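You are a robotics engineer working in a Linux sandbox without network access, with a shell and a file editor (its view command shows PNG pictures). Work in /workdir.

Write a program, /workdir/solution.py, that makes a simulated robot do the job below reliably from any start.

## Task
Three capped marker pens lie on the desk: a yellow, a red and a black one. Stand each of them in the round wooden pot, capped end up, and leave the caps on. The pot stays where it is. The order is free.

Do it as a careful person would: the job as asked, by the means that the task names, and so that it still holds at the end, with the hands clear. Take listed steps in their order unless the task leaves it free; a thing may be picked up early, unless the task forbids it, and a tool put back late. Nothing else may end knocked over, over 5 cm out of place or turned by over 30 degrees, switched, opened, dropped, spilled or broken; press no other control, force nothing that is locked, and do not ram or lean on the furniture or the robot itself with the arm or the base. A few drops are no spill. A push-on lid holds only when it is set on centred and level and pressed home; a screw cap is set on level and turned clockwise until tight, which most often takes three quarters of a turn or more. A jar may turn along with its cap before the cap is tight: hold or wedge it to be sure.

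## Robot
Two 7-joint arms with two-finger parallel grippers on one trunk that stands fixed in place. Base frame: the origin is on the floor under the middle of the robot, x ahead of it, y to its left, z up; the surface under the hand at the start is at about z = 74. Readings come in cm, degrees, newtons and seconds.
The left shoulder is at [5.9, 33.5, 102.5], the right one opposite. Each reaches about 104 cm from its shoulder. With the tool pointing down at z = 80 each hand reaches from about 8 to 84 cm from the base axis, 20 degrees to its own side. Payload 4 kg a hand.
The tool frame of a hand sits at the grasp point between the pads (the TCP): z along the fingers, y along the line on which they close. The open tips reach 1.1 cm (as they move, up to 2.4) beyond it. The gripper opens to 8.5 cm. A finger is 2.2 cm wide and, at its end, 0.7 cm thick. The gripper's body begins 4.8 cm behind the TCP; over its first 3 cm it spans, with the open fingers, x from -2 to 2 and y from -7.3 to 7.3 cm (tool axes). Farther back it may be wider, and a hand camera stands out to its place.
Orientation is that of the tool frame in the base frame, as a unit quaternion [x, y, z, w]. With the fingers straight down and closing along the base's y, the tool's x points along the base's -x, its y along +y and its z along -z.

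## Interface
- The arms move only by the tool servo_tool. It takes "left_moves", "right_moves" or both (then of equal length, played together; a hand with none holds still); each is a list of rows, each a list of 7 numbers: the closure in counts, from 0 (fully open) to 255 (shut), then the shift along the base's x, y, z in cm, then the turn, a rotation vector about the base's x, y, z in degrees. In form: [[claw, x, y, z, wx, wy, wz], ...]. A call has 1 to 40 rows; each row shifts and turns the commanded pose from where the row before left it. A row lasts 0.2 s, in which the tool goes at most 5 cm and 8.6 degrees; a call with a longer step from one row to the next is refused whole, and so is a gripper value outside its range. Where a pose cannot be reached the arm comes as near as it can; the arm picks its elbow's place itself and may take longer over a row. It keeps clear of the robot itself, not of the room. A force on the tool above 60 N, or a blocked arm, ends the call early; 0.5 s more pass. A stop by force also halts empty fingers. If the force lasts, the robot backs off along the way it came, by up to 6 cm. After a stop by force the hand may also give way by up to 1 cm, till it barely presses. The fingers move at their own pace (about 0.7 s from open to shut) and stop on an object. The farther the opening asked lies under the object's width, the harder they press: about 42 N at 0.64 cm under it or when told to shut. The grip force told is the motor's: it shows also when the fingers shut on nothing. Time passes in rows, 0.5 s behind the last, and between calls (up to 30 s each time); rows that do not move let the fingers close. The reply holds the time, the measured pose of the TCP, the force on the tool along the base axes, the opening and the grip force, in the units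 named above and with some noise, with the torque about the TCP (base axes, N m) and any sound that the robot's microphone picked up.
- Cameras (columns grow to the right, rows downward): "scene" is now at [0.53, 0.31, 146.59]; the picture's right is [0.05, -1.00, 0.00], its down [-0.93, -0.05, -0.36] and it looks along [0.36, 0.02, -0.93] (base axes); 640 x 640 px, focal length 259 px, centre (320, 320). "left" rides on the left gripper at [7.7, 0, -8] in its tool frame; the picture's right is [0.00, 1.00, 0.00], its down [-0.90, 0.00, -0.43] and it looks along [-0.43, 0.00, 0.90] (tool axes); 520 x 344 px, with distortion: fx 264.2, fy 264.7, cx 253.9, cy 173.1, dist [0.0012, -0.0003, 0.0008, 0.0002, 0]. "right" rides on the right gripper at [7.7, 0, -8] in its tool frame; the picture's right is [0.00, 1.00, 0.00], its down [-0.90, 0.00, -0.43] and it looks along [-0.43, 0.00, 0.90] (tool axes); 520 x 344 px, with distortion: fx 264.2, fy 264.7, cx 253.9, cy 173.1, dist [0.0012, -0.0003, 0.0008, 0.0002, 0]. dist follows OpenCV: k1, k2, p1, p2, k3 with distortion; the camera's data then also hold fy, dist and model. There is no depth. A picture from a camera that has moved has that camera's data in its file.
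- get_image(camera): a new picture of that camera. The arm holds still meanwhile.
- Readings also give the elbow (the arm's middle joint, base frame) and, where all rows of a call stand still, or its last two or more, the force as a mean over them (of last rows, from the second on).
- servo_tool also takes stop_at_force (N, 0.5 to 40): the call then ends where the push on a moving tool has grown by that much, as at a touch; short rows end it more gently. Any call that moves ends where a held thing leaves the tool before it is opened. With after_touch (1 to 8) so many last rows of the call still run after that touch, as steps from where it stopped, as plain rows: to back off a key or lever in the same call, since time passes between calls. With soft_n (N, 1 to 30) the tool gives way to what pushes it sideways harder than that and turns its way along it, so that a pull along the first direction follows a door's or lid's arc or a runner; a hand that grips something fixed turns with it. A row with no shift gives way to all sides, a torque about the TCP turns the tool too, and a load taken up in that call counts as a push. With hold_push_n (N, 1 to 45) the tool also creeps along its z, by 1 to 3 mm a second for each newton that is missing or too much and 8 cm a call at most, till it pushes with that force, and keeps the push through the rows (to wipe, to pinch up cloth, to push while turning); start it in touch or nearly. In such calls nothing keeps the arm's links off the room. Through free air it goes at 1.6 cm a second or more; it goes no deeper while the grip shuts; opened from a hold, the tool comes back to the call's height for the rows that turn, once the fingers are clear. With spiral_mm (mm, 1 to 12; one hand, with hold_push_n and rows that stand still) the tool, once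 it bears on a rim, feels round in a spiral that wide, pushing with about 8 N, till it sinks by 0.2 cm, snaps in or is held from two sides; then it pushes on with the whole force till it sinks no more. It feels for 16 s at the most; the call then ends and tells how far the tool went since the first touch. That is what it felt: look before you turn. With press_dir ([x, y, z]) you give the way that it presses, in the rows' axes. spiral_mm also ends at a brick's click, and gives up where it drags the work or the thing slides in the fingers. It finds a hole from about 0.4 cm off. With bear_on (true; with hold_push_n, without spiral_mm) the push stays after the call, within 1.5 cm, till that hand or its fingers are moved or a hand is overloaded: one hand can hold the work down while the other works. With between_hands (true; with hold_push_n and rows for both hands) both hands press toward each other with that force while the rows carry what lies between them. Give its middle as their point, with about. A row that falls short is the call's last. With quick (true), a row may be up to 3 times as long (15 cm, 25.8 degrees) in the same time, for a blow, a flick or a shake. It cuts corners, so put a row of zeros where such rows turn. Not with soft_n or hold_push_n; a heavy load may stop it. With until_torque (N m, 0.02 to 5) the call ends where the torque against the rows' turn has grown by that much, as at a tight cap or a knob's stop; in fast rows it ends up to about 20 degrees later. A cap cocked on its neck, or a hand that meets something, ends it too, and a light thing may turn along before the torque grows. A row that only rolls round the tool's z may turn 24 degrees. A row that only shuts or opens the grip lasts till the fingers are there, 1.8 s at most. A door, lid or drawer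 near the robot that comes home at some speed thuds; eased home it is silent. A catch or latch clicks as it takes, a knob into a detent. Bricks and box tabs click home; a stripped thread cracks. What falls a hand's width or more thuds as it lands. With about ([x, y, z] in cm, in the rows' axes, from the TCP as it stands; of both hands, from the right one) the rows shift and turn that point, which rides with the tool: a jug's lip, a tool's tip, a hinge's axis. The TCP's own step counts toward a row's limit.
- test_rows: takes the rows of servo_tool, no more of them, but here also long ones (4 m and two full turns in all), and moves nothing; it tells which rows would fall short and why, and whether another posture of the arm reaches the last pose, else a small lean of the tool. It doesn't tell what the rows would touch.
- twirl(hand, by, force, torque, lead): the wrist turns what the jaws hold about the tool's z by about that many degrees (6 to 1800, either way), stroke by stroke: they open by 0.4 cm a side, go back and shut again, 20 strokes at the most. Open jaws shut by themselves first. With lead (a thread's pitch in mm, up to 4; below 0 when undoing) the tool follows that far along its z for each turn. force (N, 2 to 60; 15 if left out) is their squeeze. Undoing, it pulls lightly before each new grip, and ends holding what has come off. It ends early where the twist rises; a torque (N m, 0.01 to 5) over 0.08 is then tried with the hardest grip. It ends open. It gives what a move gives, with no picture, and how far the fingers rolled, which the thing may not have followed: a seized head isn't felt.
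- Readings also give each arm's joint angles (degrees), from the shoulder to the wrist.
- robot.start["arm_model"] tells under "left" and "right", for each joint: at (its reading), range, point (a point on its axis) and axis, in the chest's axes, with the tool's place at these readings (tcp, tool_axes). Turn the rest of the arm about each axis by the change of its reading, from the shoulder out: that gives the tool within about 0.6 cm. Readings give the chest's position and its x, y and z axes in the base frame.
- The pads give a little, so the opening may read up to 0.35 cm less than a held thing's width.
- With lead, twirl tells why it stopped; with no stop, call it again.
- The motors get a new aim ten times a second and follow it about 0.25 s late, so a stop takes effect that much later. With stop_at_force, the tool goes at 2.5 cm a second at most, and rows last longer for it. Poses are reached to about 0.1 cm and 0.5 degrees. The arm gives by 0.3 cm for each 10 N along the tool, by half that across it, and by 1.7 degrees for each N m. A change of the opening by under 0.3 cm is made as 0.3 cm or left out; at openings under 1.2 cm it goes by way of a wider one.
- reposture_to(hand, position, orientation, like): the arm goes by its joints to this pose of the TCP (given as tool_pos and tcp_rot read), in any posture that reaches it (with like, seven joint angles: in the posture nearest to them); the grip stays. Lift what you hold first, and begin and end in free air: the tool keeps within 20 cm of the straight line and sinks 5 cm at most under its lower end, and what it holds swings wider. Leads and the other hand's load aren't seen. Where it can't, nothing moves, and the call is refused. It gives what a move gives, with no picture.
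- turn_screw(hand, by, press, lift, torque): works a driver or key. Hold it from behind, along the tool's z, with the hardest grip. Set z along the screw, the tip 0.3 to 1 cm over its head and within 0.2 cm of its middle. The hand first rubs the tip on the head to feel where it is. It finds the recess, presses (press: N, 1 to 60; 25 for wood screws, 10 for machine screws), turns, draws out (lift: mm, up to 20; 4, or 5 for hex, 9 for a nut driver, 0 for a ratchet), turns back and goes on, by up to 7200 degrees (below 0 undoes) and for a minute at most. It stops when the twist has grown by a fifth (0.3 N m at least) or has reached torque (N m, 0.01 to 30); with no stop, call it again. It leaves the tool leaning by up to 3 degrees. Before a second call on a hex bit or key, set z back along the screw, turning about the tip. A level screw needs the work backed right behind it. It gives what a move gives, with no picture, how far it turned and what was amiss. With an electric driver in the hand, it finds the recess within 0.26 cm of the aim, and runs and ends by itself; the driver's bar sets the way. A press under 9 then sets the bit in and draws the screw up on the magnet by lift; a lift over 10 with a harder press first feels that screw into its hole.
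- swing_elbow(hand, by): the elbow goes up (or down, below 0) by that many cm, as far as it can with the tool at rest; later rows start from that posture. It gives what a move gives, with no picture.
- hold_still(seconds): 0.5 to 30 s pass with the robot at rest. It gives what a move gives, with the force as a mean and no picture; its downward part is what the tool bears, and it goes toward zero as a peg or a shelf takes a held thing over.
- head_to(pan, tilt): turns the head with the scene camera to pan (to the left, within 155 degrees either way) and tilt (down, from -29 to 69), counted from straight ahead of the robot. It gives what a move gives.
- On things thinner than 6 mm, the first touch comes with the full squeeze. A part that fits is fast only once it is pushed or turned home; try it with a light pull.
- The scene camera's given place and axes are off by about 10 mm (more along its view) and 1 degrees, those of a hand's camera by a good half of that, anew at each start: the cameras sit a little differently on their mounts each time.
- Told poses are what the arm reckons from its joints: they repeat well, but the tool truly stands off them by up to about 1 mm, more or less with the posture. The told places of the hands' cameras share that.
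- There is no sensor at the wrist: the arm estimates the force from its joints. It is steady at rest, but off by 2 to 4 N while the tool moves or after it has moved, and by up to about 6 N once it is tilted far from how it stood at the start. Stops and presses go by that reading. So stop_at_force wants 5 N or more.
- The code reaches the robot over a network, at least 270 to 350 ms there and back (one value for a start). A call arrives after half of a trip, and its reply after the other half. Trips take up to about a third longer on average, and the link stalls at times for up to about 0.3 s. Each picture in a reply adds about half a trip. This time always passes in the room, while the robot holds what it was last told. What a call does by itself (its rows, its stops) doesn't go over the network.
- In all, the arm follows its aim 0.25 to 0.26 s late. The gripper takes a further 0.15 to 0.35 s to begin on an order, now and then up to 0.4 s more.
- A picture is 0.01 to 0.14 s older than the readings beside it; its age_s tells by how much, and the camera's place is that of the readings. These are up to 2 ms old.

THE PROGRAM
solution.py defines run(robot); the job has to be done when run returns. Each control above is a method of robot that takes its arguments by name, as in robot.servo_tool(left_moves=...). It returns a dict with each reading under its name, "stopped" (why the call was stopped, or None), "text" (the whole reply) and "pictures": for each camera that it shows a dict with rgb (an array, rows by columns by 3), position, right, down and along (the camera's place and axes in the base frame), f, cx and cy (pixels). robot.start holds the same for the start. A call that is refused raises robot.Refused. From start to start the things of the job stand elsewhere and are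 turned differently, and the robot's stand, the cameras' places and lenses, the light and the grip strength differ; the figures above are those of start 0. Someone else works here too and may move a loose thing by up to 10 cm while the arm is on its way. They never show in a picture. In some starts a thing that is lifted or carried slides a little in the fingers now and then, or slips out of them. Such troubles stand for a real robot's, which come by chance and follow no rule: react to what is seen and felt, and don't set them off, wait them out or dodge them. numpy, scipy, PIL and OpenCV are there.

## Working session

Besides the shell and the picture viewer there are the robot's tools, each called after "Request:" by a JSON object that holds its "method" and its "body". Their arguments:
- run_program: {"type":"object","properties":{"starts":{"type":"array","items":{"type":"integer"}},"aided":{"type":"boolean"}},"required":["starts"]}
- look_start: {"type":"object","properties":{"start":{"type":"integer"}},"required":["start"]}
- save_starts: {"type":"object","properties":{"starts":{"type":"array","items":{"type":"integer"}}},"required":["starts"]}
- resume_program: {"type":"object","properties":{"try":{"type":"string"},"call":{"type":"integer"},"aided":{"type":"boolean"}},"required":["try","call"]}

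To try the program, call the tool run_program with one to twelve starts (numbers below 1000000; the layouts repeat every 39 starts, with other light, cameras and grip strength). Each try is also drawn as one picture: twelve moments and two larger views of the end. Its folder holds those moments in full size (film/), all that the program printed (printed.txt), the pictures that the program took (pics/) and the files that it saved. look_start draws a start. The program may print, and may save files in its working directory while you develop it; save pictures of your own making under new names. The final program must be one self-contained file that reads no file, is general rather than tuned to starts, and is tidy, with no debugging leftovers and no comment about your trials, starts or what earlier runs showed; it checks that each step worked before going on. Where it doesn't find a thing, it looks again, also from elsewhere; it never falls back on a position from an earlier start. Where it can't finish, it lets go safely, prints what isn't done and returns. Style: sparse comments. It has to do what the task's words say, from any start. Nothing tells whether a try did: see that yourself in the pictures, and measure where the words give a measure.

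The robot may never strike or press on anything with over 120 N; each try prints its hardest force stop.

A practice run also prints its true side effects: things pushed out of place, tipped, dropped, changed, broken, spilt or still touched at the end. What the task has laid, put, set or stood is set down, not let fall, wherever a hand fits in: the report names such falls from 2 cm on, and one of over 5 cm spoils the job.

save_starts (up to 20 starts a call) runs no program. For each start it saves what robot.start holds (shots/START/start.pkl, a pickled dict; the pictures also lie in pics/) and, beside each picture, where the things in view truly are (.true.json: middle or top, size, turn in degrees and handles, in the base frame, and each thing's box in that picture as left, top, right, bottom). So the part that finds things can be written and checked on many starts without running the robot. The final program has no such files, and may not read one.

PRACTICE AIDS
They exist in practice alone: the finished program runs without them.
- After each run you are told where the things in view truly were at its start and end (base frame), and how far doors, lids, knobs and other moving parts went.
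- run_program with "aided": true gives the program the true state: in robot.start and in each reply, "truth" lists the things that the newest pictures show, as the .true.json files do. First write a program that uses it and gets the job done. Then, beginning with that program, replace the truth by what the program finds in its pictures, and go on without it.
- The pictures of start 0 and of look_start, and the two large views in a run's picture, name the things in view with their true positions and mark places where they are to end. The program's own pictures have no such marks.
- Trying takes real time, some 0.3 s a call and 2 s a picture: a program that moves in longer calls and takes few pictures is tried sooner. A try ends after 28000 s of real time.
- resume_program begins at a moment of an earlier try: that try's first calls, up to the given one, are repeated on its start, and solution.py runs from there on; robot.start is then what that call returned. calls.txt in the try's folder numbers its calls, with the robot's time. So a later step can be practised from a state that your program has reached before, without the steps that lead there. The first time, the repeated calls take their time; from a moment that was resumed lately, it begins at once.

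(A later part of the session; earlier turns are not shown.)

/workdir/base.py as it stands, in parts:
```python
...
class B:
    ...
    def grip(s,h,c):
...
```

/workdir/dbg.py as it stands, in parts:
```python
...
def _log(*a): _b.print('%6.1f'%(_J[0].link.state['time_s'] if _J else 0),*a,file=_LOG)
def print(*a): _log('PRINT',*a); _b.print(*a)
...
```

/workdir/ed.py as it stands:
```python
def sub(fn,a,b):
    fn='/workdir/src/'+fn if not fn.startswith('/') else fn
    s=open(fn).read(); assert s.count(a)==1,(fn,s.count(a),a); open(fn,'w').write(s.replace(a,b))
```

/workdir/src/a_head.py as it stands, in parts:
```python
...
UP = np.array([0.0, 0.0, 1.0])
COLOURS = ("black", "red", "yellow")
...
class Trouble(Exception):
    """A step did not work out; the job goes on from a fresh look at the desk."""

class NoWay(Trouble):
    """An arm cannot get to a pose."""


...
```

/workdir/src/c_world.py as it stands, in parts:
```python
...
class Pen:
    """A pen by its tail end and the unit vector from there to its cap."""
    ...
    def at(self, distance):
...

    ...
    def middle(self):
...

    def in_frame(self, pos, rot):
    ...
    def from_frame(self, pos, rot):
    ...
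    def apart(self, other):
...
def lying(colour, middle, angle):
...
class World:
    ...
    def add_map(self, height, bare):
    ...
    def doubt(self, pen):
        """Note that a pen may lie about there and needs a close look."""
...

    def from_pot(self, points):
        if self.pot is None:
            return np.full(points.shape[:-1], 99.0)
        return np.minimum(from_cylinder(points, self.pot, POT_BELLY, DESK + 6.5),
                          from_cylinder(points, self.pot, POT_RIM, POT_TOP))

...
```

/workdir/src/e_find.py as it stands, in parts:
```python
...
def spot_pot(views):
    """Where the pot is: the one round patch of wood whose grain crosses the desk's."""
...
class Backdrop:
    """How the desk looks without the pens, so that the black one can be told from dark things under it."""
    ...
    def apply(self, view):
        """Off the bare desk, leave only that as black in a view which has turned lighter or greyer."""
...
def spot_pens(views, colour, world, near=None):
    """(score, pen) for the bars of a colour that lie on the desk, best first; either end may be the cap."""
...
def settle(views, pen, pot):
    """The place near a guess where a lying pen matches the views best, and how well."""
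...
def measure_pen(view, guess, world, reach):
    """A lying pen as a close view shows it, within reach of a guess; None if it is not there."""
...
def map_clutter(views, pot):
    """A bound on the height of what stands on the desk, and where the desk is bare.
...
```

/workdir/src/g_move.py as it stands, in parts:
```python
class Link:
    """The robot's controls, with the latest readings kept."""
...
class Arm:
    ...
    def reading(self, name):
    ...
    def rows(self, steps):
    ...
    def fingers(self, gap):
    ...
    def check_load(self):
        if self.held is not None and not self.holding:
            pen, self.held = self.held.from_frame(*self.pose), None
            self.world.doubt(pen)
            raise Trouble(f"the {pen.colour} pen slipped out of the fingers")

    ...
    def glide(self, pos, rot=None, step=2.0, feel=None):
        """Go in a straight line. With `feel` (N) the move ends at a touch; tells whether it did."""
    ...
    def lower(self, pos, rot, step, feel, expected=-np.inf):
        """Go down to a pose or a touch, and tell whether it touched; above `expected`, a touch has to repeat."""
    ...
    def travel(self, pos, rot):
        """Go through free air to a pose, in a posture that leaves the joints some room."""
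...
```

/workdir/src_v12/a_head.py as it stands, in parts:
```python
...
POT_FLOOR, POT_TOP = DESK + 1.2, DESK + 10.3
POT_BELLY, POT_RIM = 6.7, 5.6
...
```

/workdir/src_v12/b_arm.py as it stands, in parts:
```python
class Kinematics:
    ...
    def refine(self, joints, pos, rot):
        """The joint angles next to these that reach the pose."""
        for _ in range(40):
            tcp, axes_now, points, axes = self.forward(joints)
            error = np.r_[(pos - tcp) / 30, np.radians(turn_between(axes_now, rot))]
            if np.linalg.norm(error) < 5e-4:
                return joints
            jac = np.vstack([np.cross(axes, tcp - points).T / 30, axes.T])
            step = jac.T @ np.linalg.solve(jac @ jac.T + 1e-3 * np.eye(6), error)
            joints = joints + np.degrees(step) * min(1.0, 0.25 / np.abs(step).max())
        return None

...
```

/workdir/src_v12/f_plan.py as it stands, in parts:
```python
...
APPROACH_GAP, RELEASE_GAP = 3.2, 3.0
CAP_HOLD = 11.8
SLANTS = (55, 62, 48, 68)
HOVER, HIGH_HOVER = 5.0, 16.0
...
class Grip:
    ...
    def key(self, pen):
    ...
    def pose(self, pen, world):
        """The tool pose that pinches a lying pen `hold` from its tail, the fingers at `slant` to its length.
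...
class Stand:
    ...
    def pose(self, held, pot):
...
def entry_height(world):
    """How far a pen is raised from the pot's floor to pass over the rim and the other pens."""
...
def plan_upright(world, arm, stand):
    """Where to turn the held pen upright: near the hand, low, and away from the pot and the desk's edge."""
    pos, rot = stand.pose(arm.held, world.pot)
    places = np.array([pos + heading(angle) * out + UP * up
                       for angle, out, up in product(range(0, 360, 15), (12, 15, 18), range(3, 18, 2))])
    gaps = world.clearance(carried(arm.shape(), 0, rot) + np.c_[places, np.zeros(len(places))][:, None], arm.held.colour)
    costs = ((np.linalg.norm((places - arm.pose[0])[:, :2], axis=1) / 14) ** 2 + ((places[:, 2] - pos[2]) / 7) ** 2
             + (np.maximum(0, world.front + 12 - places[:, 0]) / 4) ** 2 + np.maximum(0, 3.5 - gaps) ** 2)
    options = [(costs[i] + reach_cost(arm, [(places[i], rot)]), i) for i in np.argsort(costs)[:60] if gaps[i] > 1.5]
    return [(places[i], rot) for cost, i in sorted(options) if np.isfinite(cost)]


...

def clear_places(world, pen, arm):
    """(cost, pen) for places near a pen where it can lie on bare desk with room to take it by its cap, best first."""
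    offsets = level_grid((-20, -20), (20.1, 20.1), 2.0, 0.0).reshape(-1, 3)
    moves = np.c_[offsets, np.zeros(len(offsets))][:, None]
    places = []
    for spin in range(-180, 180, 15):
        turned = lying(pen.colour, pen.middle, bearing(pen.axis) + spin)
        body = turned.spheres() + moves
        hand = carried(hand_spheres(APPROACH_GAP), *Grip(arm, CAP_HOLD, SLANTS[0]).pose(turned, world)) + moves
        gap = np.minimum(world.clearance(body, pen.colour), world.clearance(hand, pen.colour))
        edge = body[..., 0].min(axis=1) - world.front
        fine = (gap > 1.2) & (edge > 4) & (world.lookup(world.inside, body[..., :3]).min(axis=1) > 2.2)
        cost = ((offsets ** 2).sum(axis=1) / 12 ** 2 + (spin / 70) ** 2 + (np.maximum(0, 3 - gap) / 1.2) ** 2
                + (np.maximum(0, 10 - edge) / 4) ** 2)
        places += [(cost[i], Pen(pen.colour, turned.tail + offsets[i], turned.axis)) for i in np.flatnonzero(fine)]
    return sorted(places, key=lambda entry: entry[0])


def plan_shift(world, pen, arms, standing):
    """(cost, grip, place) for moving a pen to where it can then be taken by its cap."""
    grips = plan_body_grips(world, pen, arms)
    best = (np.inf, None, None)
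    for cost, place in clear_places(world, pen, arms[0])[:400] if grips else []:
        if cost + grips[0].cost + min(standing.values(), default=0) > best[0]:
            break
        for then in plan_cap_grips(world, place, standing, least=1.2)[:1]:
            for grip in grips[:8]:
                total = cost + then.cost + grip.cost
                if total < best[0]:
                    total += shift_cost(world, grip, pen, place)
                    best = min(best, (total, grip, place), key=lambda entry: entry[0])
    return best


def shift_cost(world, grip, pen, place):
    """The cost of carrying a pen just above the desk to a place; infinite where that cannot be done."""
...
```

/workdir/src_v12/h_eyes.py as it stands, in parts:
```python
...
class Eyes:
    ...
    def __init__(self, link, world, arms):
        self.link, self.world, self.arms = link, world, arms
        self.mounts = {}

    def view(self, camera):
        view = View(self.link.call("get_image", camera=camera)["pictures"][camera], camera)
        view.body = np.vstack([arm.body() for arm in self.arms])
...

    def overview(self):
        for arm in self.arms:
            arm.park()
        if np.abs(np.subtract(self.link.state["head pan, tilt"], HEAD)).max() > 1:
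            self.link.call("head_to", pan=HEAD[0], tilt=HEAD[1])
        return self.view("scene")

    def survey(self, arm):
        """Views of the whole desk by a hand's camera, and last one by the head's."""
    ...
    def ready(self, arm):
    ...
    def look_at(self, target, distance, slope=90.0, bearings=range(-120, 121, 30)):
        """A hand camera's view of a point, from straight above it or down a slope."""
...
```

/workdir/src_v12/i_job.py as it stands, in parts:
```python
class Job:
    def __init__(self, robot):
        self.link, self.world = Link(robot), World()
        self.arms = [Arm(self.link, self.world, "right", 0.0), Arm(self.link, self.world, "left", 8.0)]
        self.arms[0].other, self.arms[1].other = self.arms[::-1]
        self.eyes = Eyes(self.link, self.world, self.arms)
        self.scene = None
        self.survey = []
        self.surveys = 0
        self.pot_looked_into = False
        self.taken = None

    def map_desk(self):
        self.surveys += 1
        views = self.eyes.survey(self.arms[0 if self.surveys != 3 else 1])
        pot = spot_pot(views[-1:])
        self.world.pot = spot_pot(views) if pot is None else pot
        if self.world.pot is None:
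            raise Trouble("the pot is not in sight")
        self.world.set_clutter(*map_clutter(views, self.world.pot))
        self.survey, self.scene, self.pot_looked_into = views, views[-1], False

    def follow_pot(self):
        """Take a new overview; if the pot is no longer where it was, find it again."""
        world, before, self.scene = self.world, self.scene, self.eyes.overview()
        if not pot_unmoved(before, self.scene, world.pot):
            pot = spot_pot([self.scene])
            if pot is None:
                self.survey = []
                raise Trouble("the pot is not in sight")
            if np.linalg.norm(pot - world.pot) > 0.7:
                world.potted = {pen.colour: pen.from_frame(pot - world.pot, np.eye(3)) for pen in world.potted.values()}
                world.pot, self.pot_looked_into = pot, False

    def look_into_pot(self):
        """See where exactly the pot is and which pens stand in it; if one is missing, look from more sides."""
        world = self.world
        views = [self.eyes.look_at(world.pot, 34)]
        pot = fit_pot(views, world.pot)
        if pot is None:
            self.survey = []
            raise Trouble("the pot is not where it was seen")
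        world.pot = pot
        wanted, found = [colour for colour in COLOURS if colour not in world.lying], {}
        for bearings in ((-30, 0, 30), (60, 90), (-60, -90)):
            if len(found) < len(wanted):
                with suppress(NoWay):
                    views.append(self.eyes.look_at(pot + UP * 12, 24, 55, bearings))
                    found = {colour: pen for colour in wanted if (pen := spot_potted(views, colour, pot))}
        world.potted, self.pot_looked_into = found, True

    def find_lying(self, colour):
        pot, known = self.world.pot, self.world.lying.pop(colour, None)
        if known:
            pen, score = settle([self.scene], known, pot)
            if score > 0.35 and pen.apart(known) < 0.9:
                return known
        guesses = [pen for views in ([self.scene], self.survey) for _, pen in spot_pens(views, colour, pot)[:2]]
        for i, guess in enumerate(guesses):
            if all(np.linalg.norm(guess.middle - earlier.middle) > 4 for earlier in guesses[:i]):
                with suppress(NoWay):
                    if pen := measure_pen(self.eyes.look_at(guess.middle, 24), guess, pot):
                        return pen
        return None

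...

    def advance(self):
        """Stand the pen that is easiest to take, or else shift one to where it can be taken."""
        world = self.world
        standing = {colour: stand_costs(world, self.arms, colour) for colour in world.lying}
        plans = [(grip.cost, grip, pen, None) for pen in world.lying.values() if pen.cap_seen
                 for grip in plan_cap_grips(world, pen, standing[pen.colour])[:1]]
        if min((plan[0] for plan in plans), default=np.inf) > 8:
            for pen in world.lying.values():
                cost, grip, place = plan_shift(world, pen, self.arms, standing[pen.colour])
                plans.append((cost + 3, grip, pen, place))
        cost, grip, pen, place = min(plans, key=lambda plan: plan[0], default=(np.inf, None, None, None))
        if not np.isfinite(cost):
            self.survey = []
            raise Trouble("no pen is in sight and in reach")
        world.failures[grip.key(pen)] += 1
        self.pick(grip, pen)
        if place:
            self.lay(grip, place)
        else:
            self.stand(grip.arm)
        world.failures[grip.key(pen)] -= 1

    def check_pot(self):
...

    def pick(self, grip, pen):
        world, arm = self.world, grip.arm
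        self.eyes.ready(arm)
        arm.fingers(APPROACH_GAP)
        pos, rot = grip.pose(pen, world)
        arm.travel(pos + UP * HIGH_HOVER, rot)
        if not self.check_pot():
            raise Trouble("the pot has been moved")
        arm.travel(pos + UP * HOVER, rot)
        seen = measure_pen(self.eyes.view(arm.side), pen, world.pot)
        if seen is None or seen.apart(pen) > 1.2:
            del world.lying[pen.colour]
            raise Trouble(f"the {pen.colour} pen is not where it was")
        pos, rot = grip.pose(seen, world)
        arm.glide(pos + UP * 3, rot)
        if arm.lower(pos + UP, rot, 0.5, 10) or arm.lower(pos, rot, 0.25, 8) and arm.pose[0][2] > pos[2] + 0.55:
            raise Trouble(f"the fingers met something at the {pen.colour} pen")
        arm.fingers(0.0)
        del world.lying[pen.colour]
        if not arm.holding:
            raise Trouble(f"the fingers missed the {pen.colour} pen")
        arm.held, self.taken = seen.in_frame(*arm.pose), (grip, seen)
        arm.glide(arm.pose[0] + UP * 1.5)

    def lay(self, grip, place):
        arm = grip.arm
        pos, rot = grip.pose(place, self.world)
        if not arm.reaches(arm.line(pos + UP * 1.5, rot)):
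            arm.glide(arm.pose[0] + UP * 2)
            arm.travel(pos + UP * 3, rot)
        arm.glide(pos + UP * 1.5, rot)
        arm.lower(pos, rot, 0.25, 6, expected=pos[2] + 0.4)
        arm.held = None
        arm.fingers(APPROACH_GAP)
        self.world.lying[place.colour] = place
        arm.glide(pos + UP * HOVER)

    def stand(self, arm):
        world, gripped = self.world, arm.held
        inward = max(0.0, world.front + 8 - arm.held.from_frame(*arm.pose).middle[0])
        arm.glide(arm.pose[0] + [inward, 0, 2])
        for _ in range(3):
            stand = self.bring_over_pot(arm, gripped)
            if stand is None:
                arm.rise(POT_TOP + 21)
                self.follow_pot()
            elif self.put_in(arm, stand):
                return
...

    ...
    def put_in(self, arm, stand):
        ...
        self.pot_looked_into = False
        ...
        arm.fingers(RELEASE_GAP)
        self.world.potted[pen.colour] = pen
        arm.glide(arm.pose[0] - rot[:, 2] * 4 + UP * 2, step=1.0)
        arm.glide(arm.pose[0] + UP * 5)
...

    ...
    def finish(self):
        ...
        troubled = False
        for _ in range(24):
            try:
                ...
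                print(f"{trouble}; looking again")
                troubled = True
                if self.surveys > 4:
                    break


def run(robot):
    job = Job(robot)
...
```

```bash
cd /workdir; python3 - <<'EOF'
from ed import sub
sub('h_eyes.py','''        self.mounts = {}

''','''        self.mounts = {}
        self.backdrops = {}

''')
sub('h_eyes.py','''    def overview(self):''','''    def learn_desk(self, views):
        self.backdrops = {True: Backdrop(views[-1:], self.world), False: Backdrop(views, self.world)}

    def compared(self, view):
        if self.backdrops:
            self.backdrops[view.camera == "scene"].apply(view)
        return view

    def overview(self):''')
s=open('src/i_job.py').read()
def swap(name_a,name_b,new):
    global s
    a=s.index(name_a); b=s.index(name_b); s=s[:a]+new+s[b:]
swap('        self.scene = None\n','    def follow_pot','''        self.scene = None
        self.survey = []
        self.surveys = 0
        self.pot_looked_into = False
        self.taken = None

    def map_desk(self):
        self.surveys += 1
        views = self.eyes.survey(self.arms[self.surveys % 4 == 0])
        pot = spot_pot(views[-1:])
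        self.world.pot = spot_pot(views) if pot is None else pot
        if self.world.pot is None:
            raise Trouble("the pot is not in sight")
        self.world.add_map(*map_clutter(views, self.world.pot))
        self.survey, self.scene, self.pot_looked_into = views, views[-1], False

''')
s=s.replace('''            if pot is None:
                self.survey = []
                raise Trouble("the pot is not in sight")''','''            if pot is None:
                raise Lost("the pot is not in sight")''')
s=s.replace('''            self.survey = []
            raise Trouble("the pot is not where it was seen")''','''            raise Lost("the pot is not where it was seen")''')
s=s.replace('''        if self.world.pot is None:
            raise Trouble("the pot is not in sight")''','''        if self.world.pot is None:
            raise Lost("the pot is not in sight")''')
s=s.replace('''            self.survey = []
            raise Trouble("no pen is in sight and in reach")''','''            raise Lost("no pen is in sight and in reach")''')
s=s.replace('''        wanted, found = [colour for colour in COLOURS if colour not in world.lying], {}''','''        wanted, found = sorted(world.over_pot), {}''')
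swap('    def find_lying','    def advance','''    def look_for(self, guess, reach=16):
        """The pen as a close view shows it near a guess, from straight above it; None if it is not there."""
        pen = measure_pen(self.eyes.compared(self.eyes.look_at(guess.middle, 24)), guess, self.world, reach)
        if pen and np.linalg.norm(pen.middle - guess.middle) > 4:
            return self.look_for(pen, reach=4)
        return pen

    def find_lying(self, colour):
        known, scene = self.world.lying.pop(colour, None), [self.eyes.compared(self.scene)]
        if known and known.cap_seen:
            pen, score = settle(scene, known, self.world.pot)
            if score > 0.35 and pen.apart(known) < 0.9:
                return known
        sources = [scene, [self.eyes.compared(view) for view in self.survey]] if self.survey else [scene]
        guesses = [pen for views in sources for score, pen in spot_pens(views, colour, self.world)[:2] if score > 0.2]
        if known:
            guesses.insert(1, known)
        for i, guess in enumerate(guesses):
            if all(np.linalg.norm(guess.middle - earlier.middle) > 4 for earlier in guesses[:i]):
                with suppress(NoWay):
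                    if pen := self.look_for(guess):
                        return pen
        return None

    def search_desk(self):
        world = self.world
        for colour in COLOURS:
            if colour not in world.potted and (pen := self.find_lying(colour)):
                world.lying[colour] = pen
                world.over_pot.discard(colour)
        if not self.eyes.backdrops and len(world.lying) == len(COLOURS):
            self.eyes.learn_desk(self.survey)

    def take_stock(self):
        """Find out where the pot and each pen are now."""
        world = self.world
        if self.scene:
            self.follow_pot()
        else:
            self.map_desk()
        self.search_desk()
        if not self.pot_looked_into:
            expected = set(world.potted)
            self.look_into_pot()
            if expected - set(world.potted):
                raise Trouble("a pen has not stayed in the pot")
        if len(world.lying) + len(world.potted) < len(COLOURS) and not self.survey:
            raise Lost("a pen is not in sight")

''')
s=s.replace('''        world.failures[grip.key(pen)] += 1
        self.pick(grip, pen)
''','''        world.failures[grip.key(pen)] += 1
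        self.survey = []
        self.pick(grip, pen, leeway=2.5 if place else 1.2)
''')
swap('    def pick','    def lay','''    def pick(self, grip, pen, leeway):
        world, arm = self.world, grip.arm
        self.eyes.ready(arm)
        arm.fingers(APPROACH_GAP)
        pos, rot = grip.pose(pen, world)
        arm.travel(pos + UP * HIGH_HOVER, rot)
        if not self.check_pot():
            raise Trouble("the pot has been moved")
        arm.travel(pos + UP * HOVER, rot)
        seen = measure_pen(self.eyes.compared(self.eyes.view(arm.side)), pen, world, reach=12)
        world.doubt(seen or pen)
        if seen is None or seen.apart(pen) > leeway:
            raise Trouble(f"the {pen.colour} pen is not where it was")
        pos, rot = grip.pose(seen, world)
        arm.glide(pos + UP * 3, rot)
        if arm.lower(pos + UP, rot, 0.5, 10) or arm.lower(pos, rot, 0.25, 8) and arm.pose[0][2] > pos[2] + 0.55:
            raise Trouble(f"the fingers met something at the {pen.colour} pen")
        arm.fingers(0.0)
        if not arm.holding:
            raise Trouble(f"the fingers missed the {pen.colour} pen")
        del world.lying[pen.colour]
        arm.held, self.taken = seen.in_frame(*arm.pose), (grip, seen)
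        arm.glide(arm.pose[0] + UP * 1.5)

''')
s=s.replace('        self.world.lying[place.colour] = place\n','        self.world.doubt(place)\n')
s=s.replace('''        inward = max(0.0, world.front + 8 - arm.held.from_frame(*arm.pose).middle[0])
        arm.glide(arm.pose[0] + [inward, 0, 2])
''','''        if arm.reading("finger_gap") < CAP_GAP and not world.failures[gripped.colour]:
            world.failures[gripped.colour] += 1
            raise Trouble(f"the {gripped.colour} pen feels thinner than its cap")
        arm.glide(arm.pose[0] + plan_clearing(world, *self.taken) + UP)
''')
s=s.replace('''        pos, rot = stand.pose(arm.held, world.pot)
        arm.travel(pos + UP * entry_height(world), rot)
''','''        pos, rot = stand.pose(arm.held, world.pot)
        world.over_pot.add(arm.held.colour)
        arm.travel(pos + UP * entry_height(world), rot)
''')
s=s.replace('for _ in range(24):','for _ in range(40):')
s=s.replace('''                troubled = True
                if self.surveys > 4:
                    break
''','''                troubled = True
                if isinstance(trouble, Lost):
                    self.scene = None
                    if self.surveys > 5:
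                        break
''')
open('src/i_job.py','w').write(s)
sub('a_head.py','''class NoWay(Trouble):''','''class Lost(Trouble):
    """Something cannot be found; the job goes on from a new survey of the desk."""


class NoWay(Trouble):''')
sub('f_plan.py','CAP_HOLD = 11.8\n','CAP_HOLD, CAP_GAP = 11.8, 1.44\n')
sub('f_plan.py','def clear_places(world, pen, arm):','def clear_places(world, pen, arm, spins=range(-180, 180, 15)):')
sub('f_plan.py','    for spin in range(-180, 180, 15):','    for spin in spins:')
sub('f_plan.py','''def plan_shift(''','''def plan_clearing(world, grip, pen):
    """The shortest slide that brings a lifted pen over clear desk, away from its edge."""
    for _, place in clear_places(world, pen, grip.arm, spins=[0])[:8]:
        if np.isfinite(shift_cost(world, grip, pen, place)):
            return place.middle - pen.middle
    return np.zeros(3)


def plan_shift(''')
EOF
cat src/i_job.py | sed -n 1,135p
```

```text
class Job:
    def __init__(self, robot):
        self.link, self.world = Link(robot), World()
        self.arms = [Arm(self.link, self.world, "right", 0.0), Arm(self.link, self.world, "left", 8.0)]
        self.arms[0].other, self.arms[1].other = self.arms[::-1]
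        self.eyes = Eyes(self.link, self.world, self.arms)
        self.scene = None
        self.survey = []
        self.surveys = 0
        self.pot_looked_into = False
        self.taken = None

    def map_desk(self):
        self.surveys += 1
        views = self.eyes.survey(self.arms[self.surveys % 4 == 0])
        pot = spot_pot(views[-1:])
        self.world.pot = spot_pot(views) if pot is None else pot
        if self.world.pot is None:
            raise Lost("the pot is not in sight")
        self.world.add_map(*map_clutter(views, self.world.pot))
        self.survey, self.scene, self.pot_looked_into = views, views[-1], False

    def follow_pot(self):
        """Take a new overview; if the pot is no longer where it was, find it again."""
        world, before, self.scene = self.world, self.scene, self.eyes.overview()
        if not pot_unmoved(before, self.scene, world.pot):
            pot = spot_pot([self.scene])
            if pot is None:
                raise Lost("the pot is not in sight")
            if np.linalg.norm(pot - world.pot) > 0.7:
                world.potted = {pen.colour: pen.from_frame(pot - world.pot, np.eye(3)) for pen in world.potted.values()}
                world.pot, self.pot_looked_into = pot, False

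    def look_into_pot(self):
        """See where exactly the pot is and which pens stand in it; if one is missing, look from more sides."""
        world = self.world
        views = [self.eyes.look_at(world.pot, 34)]
        pot = fit_pot(views, world.pot)
        if pot is None:
            raise Lost("the pot is not where it was seen")
        world.pot = pot
        wanted, found = sorted(world.over_pot), {}
        for bearings in ((-30, 0, 30), (60, 90), (-60, -90)):
            if len(found) < len(wanted):
                with suppress(NoWay):
                    views.append(self.eyes.look_at(pot + UP * 12, 24, 55, bearings))
                    found = {colour: pen for colour in wanted if (pen := spot_potted(views, colour, pot))}
        world.potted, self.pot_looked_into = found, True

    def look_for(self, guess, reach=16):
        """The pen as a close view shows it near a guess, from straight above it; None if it is not there."""
        pen = measure_pen(self.eyes.compared(self.eyes.look_at(guess.middle, 24)), guess, self.world, reach)
        if pen and np.linalg.norm(pen.middle - guess.middle) > 4:
            return self.look_for(pen, reach=4)
        return pen

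    def find_lying(self, colour):
        known, scene = self.world.lying.pop(colour, None), [self.eyes.compared(self.scene)]
        if known and known.cap_seen:
            pen, score = settle(scene, known, self.world.pot)
            if score > 0.35 and pen.apart(known) < 0.9:
                return known
        sources = [scene, [self.eyes.compared(view) for view in self.survey]] if self.survey else [scene]
        guesses = [pen for views in sources for score, pen in spot_pens(views, colour, self.world)[:2] if score > 0.2]
        if known:
            guesses.insert(1, known)
        for i, guess in enumerate(guesses):
            if all(np.linalg.norm(guess.middle - earlier.middle) > 4 for earlier in guesses[:i]):
                with suppress(NoWay):
                    if pen := self.look_for(guess):
                        return pen
        return None

    def search_desk(self):
        world = self.world
        for colour in COLOURS:
            if colour not in world.potted and (pen := self.find_lying(colour)):
                world.lying[colour] = pen
                world.over_pot.discard(colour)
        if not self.eyes.backdrops and len(world.lying) == len(COLOURS):
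            self.eyes.learn_desk(self.survey)

    def take_stock(self):
        """Find out where the pot and each pen are now."""
        world = self.world
        if self.scene:
            self.follow_pot()
        else:
            self.map_desk()
        self.search_desk()
        if not self.pot_looked_into:
            expected = set(world.potted)
            self.look_into_pot()
            if expected - set(world.potted):
                raise Trouble("a pen has not stayed in the pot")
        if len(world.lying) + len(world.potted) < len(COLOURS) and not self.survey:
            raise Lost("a pen is not in sight")

    def advance(self):
        """Stand the pen that is easiest to take, or else shift one to where it can be taken."""
        world = self.world
        standing = {colour: stand_costs(world, self.arms, colour) for colour in world.lying}
        plans = [(grip.cost, grip, pen, None) for pen in world.lying.values() if pen.cap_seen
                 for grip in plan_cap_grips(world, pen, standing[pen.colour])[:1]]
        if min((plan[0] for plan in plans), default=np.inf) > 8:
            for pen in world.lying.values():
                cost, grip, place = plan_shift(world, pen, self.arms, standing[pen.colour])
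                plans.append((cost + 3, grip, pen, place))
        cost, grip, pen, place = min(plans, key=lambda plan: plan[0], default=(np.inf, None, None, None))
        if not np.isfinite(cost):
            raise Lost("no pen is in sight and in reach")
        world.failures[grip.key(pen)] += 1
        self.survey = []
        self.pick(grip, pen, leeway=2.5 if place else 1.2)
        if place:
            self.lay(grip, place)
        else:
            self.stand(grip.arm)
        world.failures[grip.key(pen)] -= 1

    def check_pot(self):
        view = self.eyes.view("scene")
        return view if pot_unmoved(self.scene, view, self.world.pot) else None

    def pick(self, grip, pen, leeway):
        world, arm = self.world, grip.arm
        self.eyes.ready(arm)
        arm.fingers(APPROACH_GAP)
        pos, rot = grip.pose(pen, world)
        arm.travel(pos + UP * HIGH_HOVER, rot)
        if not self.check_pot():
            raise Trouble("the pot has been moved")
        arm.travel(pos + UP * HOVER, rot)
```

```bash
cd /workdir; python3 - <<'EOF'
from ed import sub
sub('c_world.py','''    def from_pot(self, points):''','''    def put(self, pen):
        self.potted[pen.colour] = pen
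        self.over_pot.add(pen.colour)

    def lose(self, pen):
        """Note where a pen that has slipped from the fingers is to be looked for first."""
        if pen.tail[2] > POT_TOP or np.linalg.norm((pen.tail - self.pot)[:2]) < POT_RIM:
            self.put(Pen(pen.colour, np.r_[self.pot[:2], POT_FLOOR], UP))
        else:
            self.doubt(pen)

    def from_pot(self, points):''')
sub('g_move.py','self.world.doubt(pen)','self.world.lose(pen)')
sub('i_job.py','        world.over_pot.add(arm.held.colour)\n','')
sub('i_job.py','        self.world.potted[pen.colour] = pen\n','        self.world.put(pen)\n')
sub('i_job.py','''        views = self.eyes.survey(self.arms[self.surveys % 4 == 0])''','''        views = self.eyes.survey(self.arms[1 if self.surveys == 2 else 0])''')
sub('i_job.py','''        self.survey = []
        self.pick(''','''        self.survey, self.surveys = [], 0
        self.pick(''')
sub('i_job.py','if self.surveys > 5:','if self.surveys > 2:')
sub('i_job.py','if not self.eyes.backdrops and len','if self.survey and not self.eyes.backdrops and len')
sub('i_job.py','''            if expected - set(world.potted):
                raise Trouble("a pen has not stayed in the pot")''','''            for colour in expected - set(world.potted):
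                raise Trouble(f"the {colour} pen is not seen in the pot")''')
EOF
cat > x_slip.py <<'EOF'


# fault injection: let go of the pen at chosen moments of a carry
_rng=None; _left=[0]
_call2=Link.call
def _c2(self,name,**k):
    global _rng
    if _rng is None:
        _rng=np.random.default_rng(int(abs(self.state['right_tool_pos'][0]*1000+self.state['left_tool_pos'][1]*77))); _left[0]=NDROPS
    for a in _J[0].arms:
        key=a.side+'_moves'
        if name=='servo_tool' and a.held is not None and key in k and _left[0] and len(k[key])>=2 and 'stop_at_force' not in k and _rng.random()<PDROP:
            n=int(_rng.integers(1,len(k[key])+1)); _left[0]-=1
            r=_call2(self,name,**{key:k[key][:n]})
            if r['stopped']: return r
            q=a.held.from_frame(*a.pose); _log('INJECT',q.colour,'tail',q.tail,'cap',q.at(14)); _b.print('INJECT',q.colour,np.round(q.tail),np.round(q.at(14)))
            held,a.held=a.held,None
            a.gap_asked=2.6; _call2(self,name,**a.rows(np.zeros((1,6)))); a.gap_asked=0.0; r=_call2(self,name,**a.rows(np.zeros((1,6))))
            a.held=held
            r=dict(r); r['stopped']='injected'; return r
    return _call2(self,name,**k)
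Link.call=_c2
NDROPS,PDROP=3,0.45
EOF
./build.sh x_slip.py
```

```text
(no output)
```

Request:
{"method": "run_program", "body": {"starts": [198,156,158,161,165,168], "aided": true}}

```text
start 198: the program ran to its end; ended at 794 s after 346 calls; force stops 0; side effects: none; picture: runs/014_start198/film.png
truly, at the start (base frame, cm): marker pen middle [45.0, 10.9, 74.7], turned 0.0 degrees; marker pen middle [45.8, -20.5, 74.7], turned -1.0 degrees; marker pen middle [35.9, -25.6, 74.7], turned 0.0 degrees; marker cap middle [45.0, 5.0, 74.8], turned 0.0 degrees; computer mouse middle [52.4, -39.1, 76.5], turned -150.0 degrees; tablet computer middle [65.7, 7.7, 84.1], turned -89.0 degrees; mouse mat middle [48.4, -37.6, 74.1], turned -4.0 degrees; three-way outlet splitter middle [70.2, -56.9, 75.4], turned 8.0 degrees; marker cap middle [45.7, -26.4, 74.8], turned -1.0 degrees; burl pen pot middle [56.6, -20.8, 79.1], turned 95.0 degrees; marker cap middle [35.9, -31.5, 74.8], turned 0.0 degrees; audio interface monitor knob middle [76.1, -26.0, 78.2], turned to 135.0 degrees (shut 0.0, open 270.0); near screen middle [81.7, -28.5, 113.6], turned -103.0 degrees; toy elephant middle [80.4, -23.4, 84.7], turned -70.0 degrees; interface lead middle [70.8, -15.3, 74.5]; key bunch middle [84.3, -59.4, 74.1], turned 0.0 degrees
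truly, at the end (base frame, cm): marker pen middle [57.3, -18.2, 81.2], turned 175.0 degrees; marker pen middle [57.7, -23.1, 81.2], turned -169.0 degrees; marker pen middle [53.9, -21.4, 81.3], turned -141.0 degrees; marker cap middle [52.6, -22.0, 87.0], turned -141.0 degrees; headphones middle [49.1, 46.5, 78.6], turned -160.0 degrees; marker cap middle [59.1, -24.5, 86.8], turned -169.0 degrees; computer mouse middle [52.4, -39.1, 76.5], turned -150.0 degrees; mouse mat middle [48.4, -37.6, 74.1], turned -4.0 degrees; little desk lamp middle [69.8, 56.0, 101.7], turned 0.0 degrees; marker cap middle [57.7, -16.6, 86.9], turned 175.0 degrees; mug middle [67.8, 38.2, 80.8], turned -55.0 degrees; burl pen pot middle [56.6, -20.8, 79.1], turned 95.0 degrees
truly, parts that move: audio interface monitor knob turns from 0 (shut) to 270 (open) degrees: 135 at the start, 135 to 135 on the way, 135 at the end; audio interface phantom switch turns from 0 (shut) to 50 (open) degrees: -0 at the start, -0 to -0 on the way, -0 at the end; audio interface gain knob turns from 0 (shut) to 270 (open) degrees: 0 at the start, 0 to 0 on the way, 0 at the end; near screen power button slides from 0 (shut) to 2 (open) mm: -0 at the start, -0 to -0 on the way, -0 at the end
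the black pen slipped out of the fingers; looking again
INJECT black [ 49. -17.  86.] [ 39. -27.  89.]
the black pen slipped out of the fingers; looking again
the black pen is not seen in the pot; looking again
the red pen slipped out of the fingers; looking again
INJECT red [ 43. -10.  79.] [ 40. -23.  79.]
the red pen slipped out of the fingers; looking again
the red pen slipped out of the fingers; looking again
no pen is in sight and in reach; looking again
no pen is in sight and in reach; looking again
the black pen slipped out of the fingers; looking again
all three pens stand in the pot

start 156: the program ran to its end; ended at 476 s after 197 calls; force stops 0; side effects: none; picture: runs/014_start156/film.png
truly, at the start (base frame, cm): marker pen middle [35.0, 15.9, 74.7], turned 0.0 degrees; pen pot top [36.0, -1.1, 75.2], turned 80.0 degrees; marker pen middle [35.8, -15.5, 74.7], turned -1.0 degrees; marker pen middle [25.9, -20.6, 74.7], turned 0.0 degrees; tablet power button middle [59.2, 23.7, 94.1], slid to -0.0 (shut 0.0, open 0.1); tablet computer middle [55.7, 12.7, 84.1], turned -89.0 degrees; toy elephant middle [70.4, -18.4, 84.7], turned -70.0 degrees; audio interface monitor knob middle [66.1, -21.0, 78.2], turned to 135.0 degrees (shut 0.0, open 270.0); computer mouse middle [42.4, -34.1, 76.5], turned -150.0 degrees; near screen middle [71.7, -23.5, 113.6], turned -103.0 degrees; audio interface phantom switch middle [65.6, -13.5, 78.0], turned to -0.0 degrees (shut 0.0, open 50.0); far screen middle [71.2, 31.7, 113.6], turned -74.0 degrees; mouse mat middle [38.4, -32.6, 74.1], turned -4.0 degrees; marker cap middle [35.7, -21.4, 74.8], turned -1.0 degrees; interface lead middle [60.8, -10.3, 74.5]; audio interface gain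 knob middle [66.1, -9.0, 78.2], turned to 0.0 degrees (shut 0.0, open 270.0)
truly, at the end (base frame, cm): marker pen middle [35.9, -0.5, 80.2], turned 169.0 degrees; marker pen middle [37.8, -2.9, 81.2], turned -157.0 degrees; headphones middle [39.1, 51.5, 78.6], turned -160.0 degrees; tablet power button middle [59.2, 23.7, 94.1], slid to -0.0 (shut 0.0, open 0.1); little desk lamp middle [59.8, 61.0, 101.7], turned 0.0 degrees; computer mouse middle [42.4, -34.1, 76.5], turned -150.0 degrees; mug middle [57.8, 43.2, 80.8], turned -55.0 degrees; far screen middle [71.2, 31.7, 113.6], turned -74.0 degrees; mouse mat middle [38.4, -32.6, 74.1], turned -4.0 degrees; near screen middle [71.7, -23.5, 113.6], turned -103.0 degrees; three-way outlet splitter middle [60.2, -51.9, 75.4], turned 8.0 degrees; marker cap middle [38.2, -4.8, 86.8], turned -157.0 degrees; tablet computer middle [55.7, 12.7, 84.1], turned -89.0 degrees; marker cap middle [35.1, -4.4, 84.5], turned 169.0 degrees
truly, parts that move: tablet power button slides from 0 (shut) to 1 (open) mm: -0 at the start, -0 to -0 on the way, -0 at the end; audio interface monitor knob turns from 0 (shut) to 270 (open) degrees: 135 at the start, 135 to 135 on the way, 135 at the end; audio interface phantom switch turns from 0 (shut) to 50 (open) degrees: -0 at the start, -0 to -0 on the way, -0 at the end; audio interface gain knob turns from 0 (shut) to 270 (open) degrees: 0 at the start, 0 to 0 on the way, 0 at the end
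INJECT red [36. -0. 87.] [ 36.   2. 101.]
the red pen slipped out of the fingers; looking again
INJECT yellow [37. 30. 76.] [41. 16. 76.]
the yellow pen slipped out of the fingers; looking again
INJECT yellow [39. 30. 78.] [39. 16. 78.]
the yellow pen slipped out of the fingers; looking again
all three pens stand in the pot

start 158: the program ran to its end; ended at 1145 s after 423 calls; force stops 0; side effects: desk marker on the floor; desk marker/cap on the floor; picture: runs/014_start158/film.png
truly, at the start (base frame, cm): marker pen middle [45.0, 10.9, 74.7], turned 0.0 degrees; marker pen middle [45.8, -20.5, 74.7], turned -1.0 degrees; marker pen middle [35.9, -25.6, 74.7], turned 0.0 degrees; computer mouse middle [52.4, -39.1, 76.5], turned -150.0 degrees; marker cap middle [45.0, 5.0, 74.8], turned 0.0 degrees; mouse mat middle [48.4, -37.6, 74.1], turned -4.0 degrees; tablet computer middle [65.7, 7.7, 84.1], turned -89.0 degrees; marker cap middle [45.7, -26.4, 74.8], turned -1.0 degrees; burl pen pot middle [56.0, -18.6, 79.1], turned 174.0 degrees; marker cap middle [35.9, -31.5, 74.8], turned 0.0 degrees; audio interface monitor knob middle [76.1, -26.0, 78.2], turned to 135.0 degrees (shut 0.0, open 270.0); toy elephant middle [80.4, -23.4, 84.7], turned -70.0 degrees; near screen middle [81.7, -28.5, 113.6], turned -103.0 degrees; three-way outlet splitter middle [70.2, -56.9, 75.4], turned 8.0 degrees; interface lead middle [70.8, -15.3, 74.5]; audio interface gain knob middle [76.1, -14.0, 78.2], turned to 0.0 degrees (shut 0.0, open 270.0)
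truly, at the end (base frame, cm): marker pen middle [53.4, -19.4, 81.3], turned 139.0 degrees; marker pen middle [57.0, -16.1, 81.3], turned 146.0 degrees; marker pen middle [22.8, -21.9, 1.3], turned -120.0 degrees; headphones middle [49.1, 46.5, 78.6], turned -160.0 degrees; marker cap middle [52.1, -20.4, 86.9], turned 139.0 degrees; computer mouse middle [52.4, -39.1, 76.5], turned -150.0 degrees; mouse mat middle [48.4, -37.6, 74.1], turned -4.0 degrees; little desk lamp middle [69.8, 56.0, 101.7], turned 0.0 degrees; marker cap middle [58.0, -14.8, 86.9], turned 146.0 degrees; mug middle [67.8, 38.2, 80.8], turned -55.0 degrees; burl pen pot middle [56.0, -18.6, 79.1], turned 174.0 degrees
truly, parts that move: audio interface monitor knob turns from 0 (shut) to 270 (open) degrees: 135 at the start, 135 to 135 on the way, 135 at the end; audio interface gain knob turns from 0 (shut) to 270 (open) degrees: 0 at the start, 0 to 0 on the way, 0 at the end; audio interface phantom switch turns from 0 (shut) to 50 (open) degrees: -0 at the start, -0 to -0 on the way, -0 at the end
INJECT black [ 47. -25.  81.] [ 41. -23.  93.]
the black pen slipped out of the fingers; looking again
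a pen is not in sight; looking again
INJECT yellow [56.  5. 78.] [44.  2. 85.]
the yellow pen slipped out of the fingers; looking again
a pen is not in sight; looking again
INJECT red [ 44. -12.  77.] [ 44. -26.  77.]
the red pen slipped out of the fingers; looking again
a pen is not in sight; looking again
a pen is not in sight; looking again
no pen is in sight and in reach; looking again
no pen is in sight and in reach; looking again
no pen is in sight and in reach; looking again
not done: not seen standing in the pot: black

start 161: the program ran to its end; ended at 578 s after 251 calls; force stops 0; side effects: none; picture: runs/014_start161/film.png
truly, at the start (base frame, cm): marker pen middle [45.0, 15.9, 74.7], turned 0.0 degrees; marker pen middle [45.8, -15.5, 74.7], turned -1.0 degrees; marker pen middle [35.9, -20.6, 74.7], turned 0.0 degrees; tablet computer middle [65.7, 12.7, 84.1], turned -89.0 degrees; computer mouse middle [52.4, -34.1, 76.5], turned -150.0 degrees; marker cap middle [45.0, 10.0, 74.8], turned 0.0 degrees; burl pen pot middle [51.2, 0.0, 79.1], turned -3.0 degrees; marker cap middle [45.7, -21.4, 74.8], turned -1.0 degrees; mouse mat middle [48.4, -32.6, 74.1], turned -4.0 degrees; marker cap middle [35.9, -26.5, 74.8], turned 0.0 degrees; near screen middle [81.7, -23.5, 113.6], turned -103.0 degrees; audio interface monitor knob middle [76.1, -21.0, 78.2], turned to 135.0 degrees (shut 0.0, open 270.0); toy elephant middle [80.4, -18.4, 84.7], turned -70.0 degrees; audio interface phantom switch middle [75.6, -13.5, 78.0], turned to -0.0 degrees (shut 0.0, open 50.0); interface lead middle [70.8, -10.3, 74.5]; far screen middle [81.2, 31.7, 113.6], turned -74.0 degrees
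truly, at the end (base frame, cm): marker pen middle [49.5, -1.9, 81.2], turned 100.0 degrees; marker pen middle [53.3, -1.7, 81.3], turned -110.0 degrees; marker pen middle [51.7, 2.6, 81.2], turned 164.0 degrees; headphones middle [49.1, 51.5, 78.6], turned -160.0 degrees; computer mouse middle [52.4, -34.1, 76.5], turned -150.0 degrees; mouse mat middle [48.4, -32.6, 74.1], turned -4.0 degrees; little desk lamp middle [69.8, 61.0, 101.7], turned 0.0 degrees; mug middle [67.8, 43.2, 80.8], turned -55.0 degrees; far screen middle [81.2, 31.7, 113.6], turned -74.0 degrees
truly, parts that move: audio interface monitor knob turns from 0 (shut) to 270 (open) degrees: 135 at the start, 135 to 135 on the way, 135 at the end; audio interface phantom switch turns from 0 (shut) to 50 (open) degrees: -0 at the start, -0 to -0 on the way, -0 at the end; audio interface gain knob turns from 0 (shut) to 270 (open) degrees: 0 at the start, 0 to 0 on the way, 0 at the end; far screen power button slides from 0 (shut) to 2 (open) mm: -0 at the start, -0 to -0 on the way, -0 at the end
INJECT red [44. -8. 77.] [ 44. -22.  77.]
the red pen slipped out of the fingers; looking again
INJECT red [ 50. -15.  79.] [ 43. -16.  91.]
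the red pen slipped out of the fingers; looking again
INJECT yellow [45. 23. 76.] [44.  9. 76.]
the yellow pen slipped out of the fingers; looking again
all three pens stand in the pot

start 165: the program ran to its end; ended at 977 s after 437 calls; force stops 0; side effects: none; picture: runs/014_start165/film.png
truly, at the start (base frame, cm): marker pen middle [45.0, 10.9, 74.7], turned 0.0 degrees; marker pen middle [45.8, -20.5, 74.7], turned -1.0 degrees; marker pen middle [35.9, -25.6, 74.7], turned 0.0 degrees; tablet computer middle [65.7, 7.7, 84.1], turned -89.0 degrees; burl pen pot middle [53.0, 0.0, 79.1], turned 0.0 degrees; marker cap middle [45.0, 5.0, 74.8], turned 0.0 degrees; marker cap middle [45.7, -26.4, 74.8], turned -1.0 degrees; computer mouse middle [52.4, -39.1, 76.5], turned -150.0 degrees; marker cap middle [35.9, -31.5, 74.8], turned 0.0 degrees; mouse mat middle [48.4, -37.6, 74.1], turned -4.0 degrees; headphones middle [49.1, 46.5, 78.6], turned -160.0 degrees; mug middle [67.8, 38.2, 80.8], turned -55.0 degrees; far screen middle [81.2, 26.7, 113.6], turned -74.0 degrees; near screen middle [81.7, -28.5, 113.6], turned -103.0 degrees; audio interface gain knob middle [76.1, -14.0, 78.2], turned to 0.0 degrees (shut 0.0, open 270.0); interface lead middle [70.8, -15.3, 74.5]
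truly, at the end (base frame, cm): marker pen middle [50.6, -1.2, 81.2], turned 7.0 degrees; marker pen middle [54.5, -2.1, 81.2], turned -125.0 degrees; marker pen middle [53.6, 2.6, 81.2], turned -78.0 degrees; headphones middle [49.1, 46.5, 78.6], turned -160.0 degrees; computer mouse middle [52.4, -39.1, 76.5], turned -150.0 degrees; mouse mat middle [48.4, -37.6, 74.1], turned -4.0 degrees; little desk lamp middle [69.8, 56.0, 101.7], turned 0.0 degrees; mug middle [67.8, 38.2, 80.8], turned -55.0 degrees
truly, parts that move: audio interface gain knob turns from 0 (shut) to 270 (open) degrees: 0 at the start, 0 to 0 on the way, 0 at the end; audio interface monitor knob turns from 0 (shut) to 270 (open) degrees: 135 at the start, 135 to 135 on the way, 135 at the end; audio interface phantom switch turns from 0 (shut) to 50 (open) degrees: -0 at the start, -0 to -0 on the way, -0 at the end; far screen power button slides from 0 (shut) to 2 (open) mm: -0 at the start, -0 to -0 on the way, -0 at the end
INJECT black [ 37. -18.  76.] [ 37. -32.  76.]
the black pen slipped out of the fingers; looking again
INJECT red [ 50. -13.  81.] [ 50. -11.  95.]
the red pen slipped out of the fingers; looking again
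INJECT yellow [48. 14. 77.] [45. 16. 91.]
the yellow pen slipped out of the fingers; looking again
the yellow pen slipped out of the fingers; looking again
the yellow pen slipped out of the fingers; looking again
the red pen slipped out of the fingers; looking again
the red pen slipped out of the fingers; looking again
the red pen slipped out of the fingers; looking again
the red pen slipped out of the fingers; looking again
all three pens stand in the pot

start 168: the program ran to its end; ended at 1460 s after 572 calls; force stops 0; side effects: none; picture: runs/014_start168/film.png
truly, at the start (base frame, cm): marker pen middle [35.0, 20.9, 74.7], turned 0.0 degrees; pen pot top [43.0, 10.0, 75.2], turned 0.0 degrees; marker pen middle [35.8, -10.5, 74.7], turned -1.0 degrees; marker pen middle [25.9, -15.6, 74.7], turned 0.0 degrees; tablet power button middle [59.2, 28.7, 94.1], slid to -0.0 (shut 0.0, open 0.1); near screen middle [71.7, -18.5, 113.6], turned -103.0 degrees; tablet computer middle [55.7, 17.7, 84.1], turned -89.0 degrees; toy elephant middle [70.4, -13.4, 84.7], turned -70.0 degrees; computer mouse middle [42.4, -29.1, 76.5], turned -150.0 degrees; far screen middle [71.2, 36.7, 113.6], turned -74.0 degrees; audio interface monitor knob middle [66.1, -16.0, 78.2], turned to 135.0 degrees (shut 0.0, open 270.0); mouse mat middle [38.4, -27.6, 74.1], turned -4.0 degrees; marker cap middle [35.7, -16.4, 74.8], turned -1.0 degrees; audio interface phantom switch middle [65.6, -8.5, 78.0], turned to -0.0 degrees (shut 0.0, open 50.0); burl pen pot middle [43.0, 10.0, 79.1], turned 0.0 degrees; interface lead middle [60.8, -5.3, 74.5]
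truly, at the end (base frame, cm): marker pen middle [41.2, 7.9, 81.3], turned 154.0 degrees; marker pen middle [49.6, 7.5, 74.7], turned -178.0 degrees; marker pen middle [43.5, 12.6, 81.2], turned 140.0 degrees; headphones middle [39.1, 56.5, 78.6], turned -160.0 degrees; far screen middle [71.2, 36.7, 113.6], turned -74.0 degrees; mug middle [57.8, 48.2, 80.8], turned -55.0 degrees; marker cap middle [43.4, 14.3, 86.9], turned 140.0 degrees; computer mouse middle [42.4, -29.1, 76.5], turned -150.0 degrees; mouse mat middle [38.4, -27.6, 74.1], turned -4.0 degrees; tablet computer middle [55.7, 17.7, 84.1], turned -89.0 degrees; three-way outlet splitter middle [60.2, -46.9, 75.4], turned 8.0 degrees; near screen middle [71.7, -18.5, 113.6], turned -103.0 degrees; marker cap middle [40.3, 6.5, 86.9], turned 154.0 degrees; burl pen pot middle [42.9, 10.0, 79.1], turned 0.0 degrees
truly, parts that move: tablet power button slides from 0 (shut) to 1 (open) mm: -0 at the start, -0 to -0 on the way, -0 at the end; audio interface monitor knob turns from 0 (shut) to 270 (open) degrees: 135 at the start, 135 to 135 on the way, 135 at the end; audio interface phantom switch turns from 0 (shut) to 50 (open) degrees: -0 at the start, -0 to -0 on the way, -0 at the end; audio interface gain knob turns from 0 (shut) to 270 (open) degrees: 0 at the start, 0 to 0 on the way, 0 at the end; far screen power button slides from 0 (shut) to 2 (open) mm: -0 at the start, -0 to -0 on the way, -0 at the end
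INJECT red [36. -2. 77.] [ 36. -16.  77.]
the red pen slipped out of the fingers; looking again
INJECT red [46.  1. 86.] [ 46.   3. 100.]
the red pen slipped out of the fingers; looking again
the red pen is not seen in the pot; looking again
a pen is not in sight; looking again
INJECT yellow [36. 27. 76.] [34. 13. 76.]
the yellow pen slipped out of the fingers; looking again
a pen is not in sight; looking again
a pen is not in sight; looking again
a pen is not in sight; looking again
a pen is not in sight; looking again
a pen is not in sight; looking again
a pen is not in sight; looking again
no pen is in sight and in reach; looking again
no pen is in sight and in reach; looking again
no pen is in sight and in reach; looking again
not done: not seen standing in the pot: red
```

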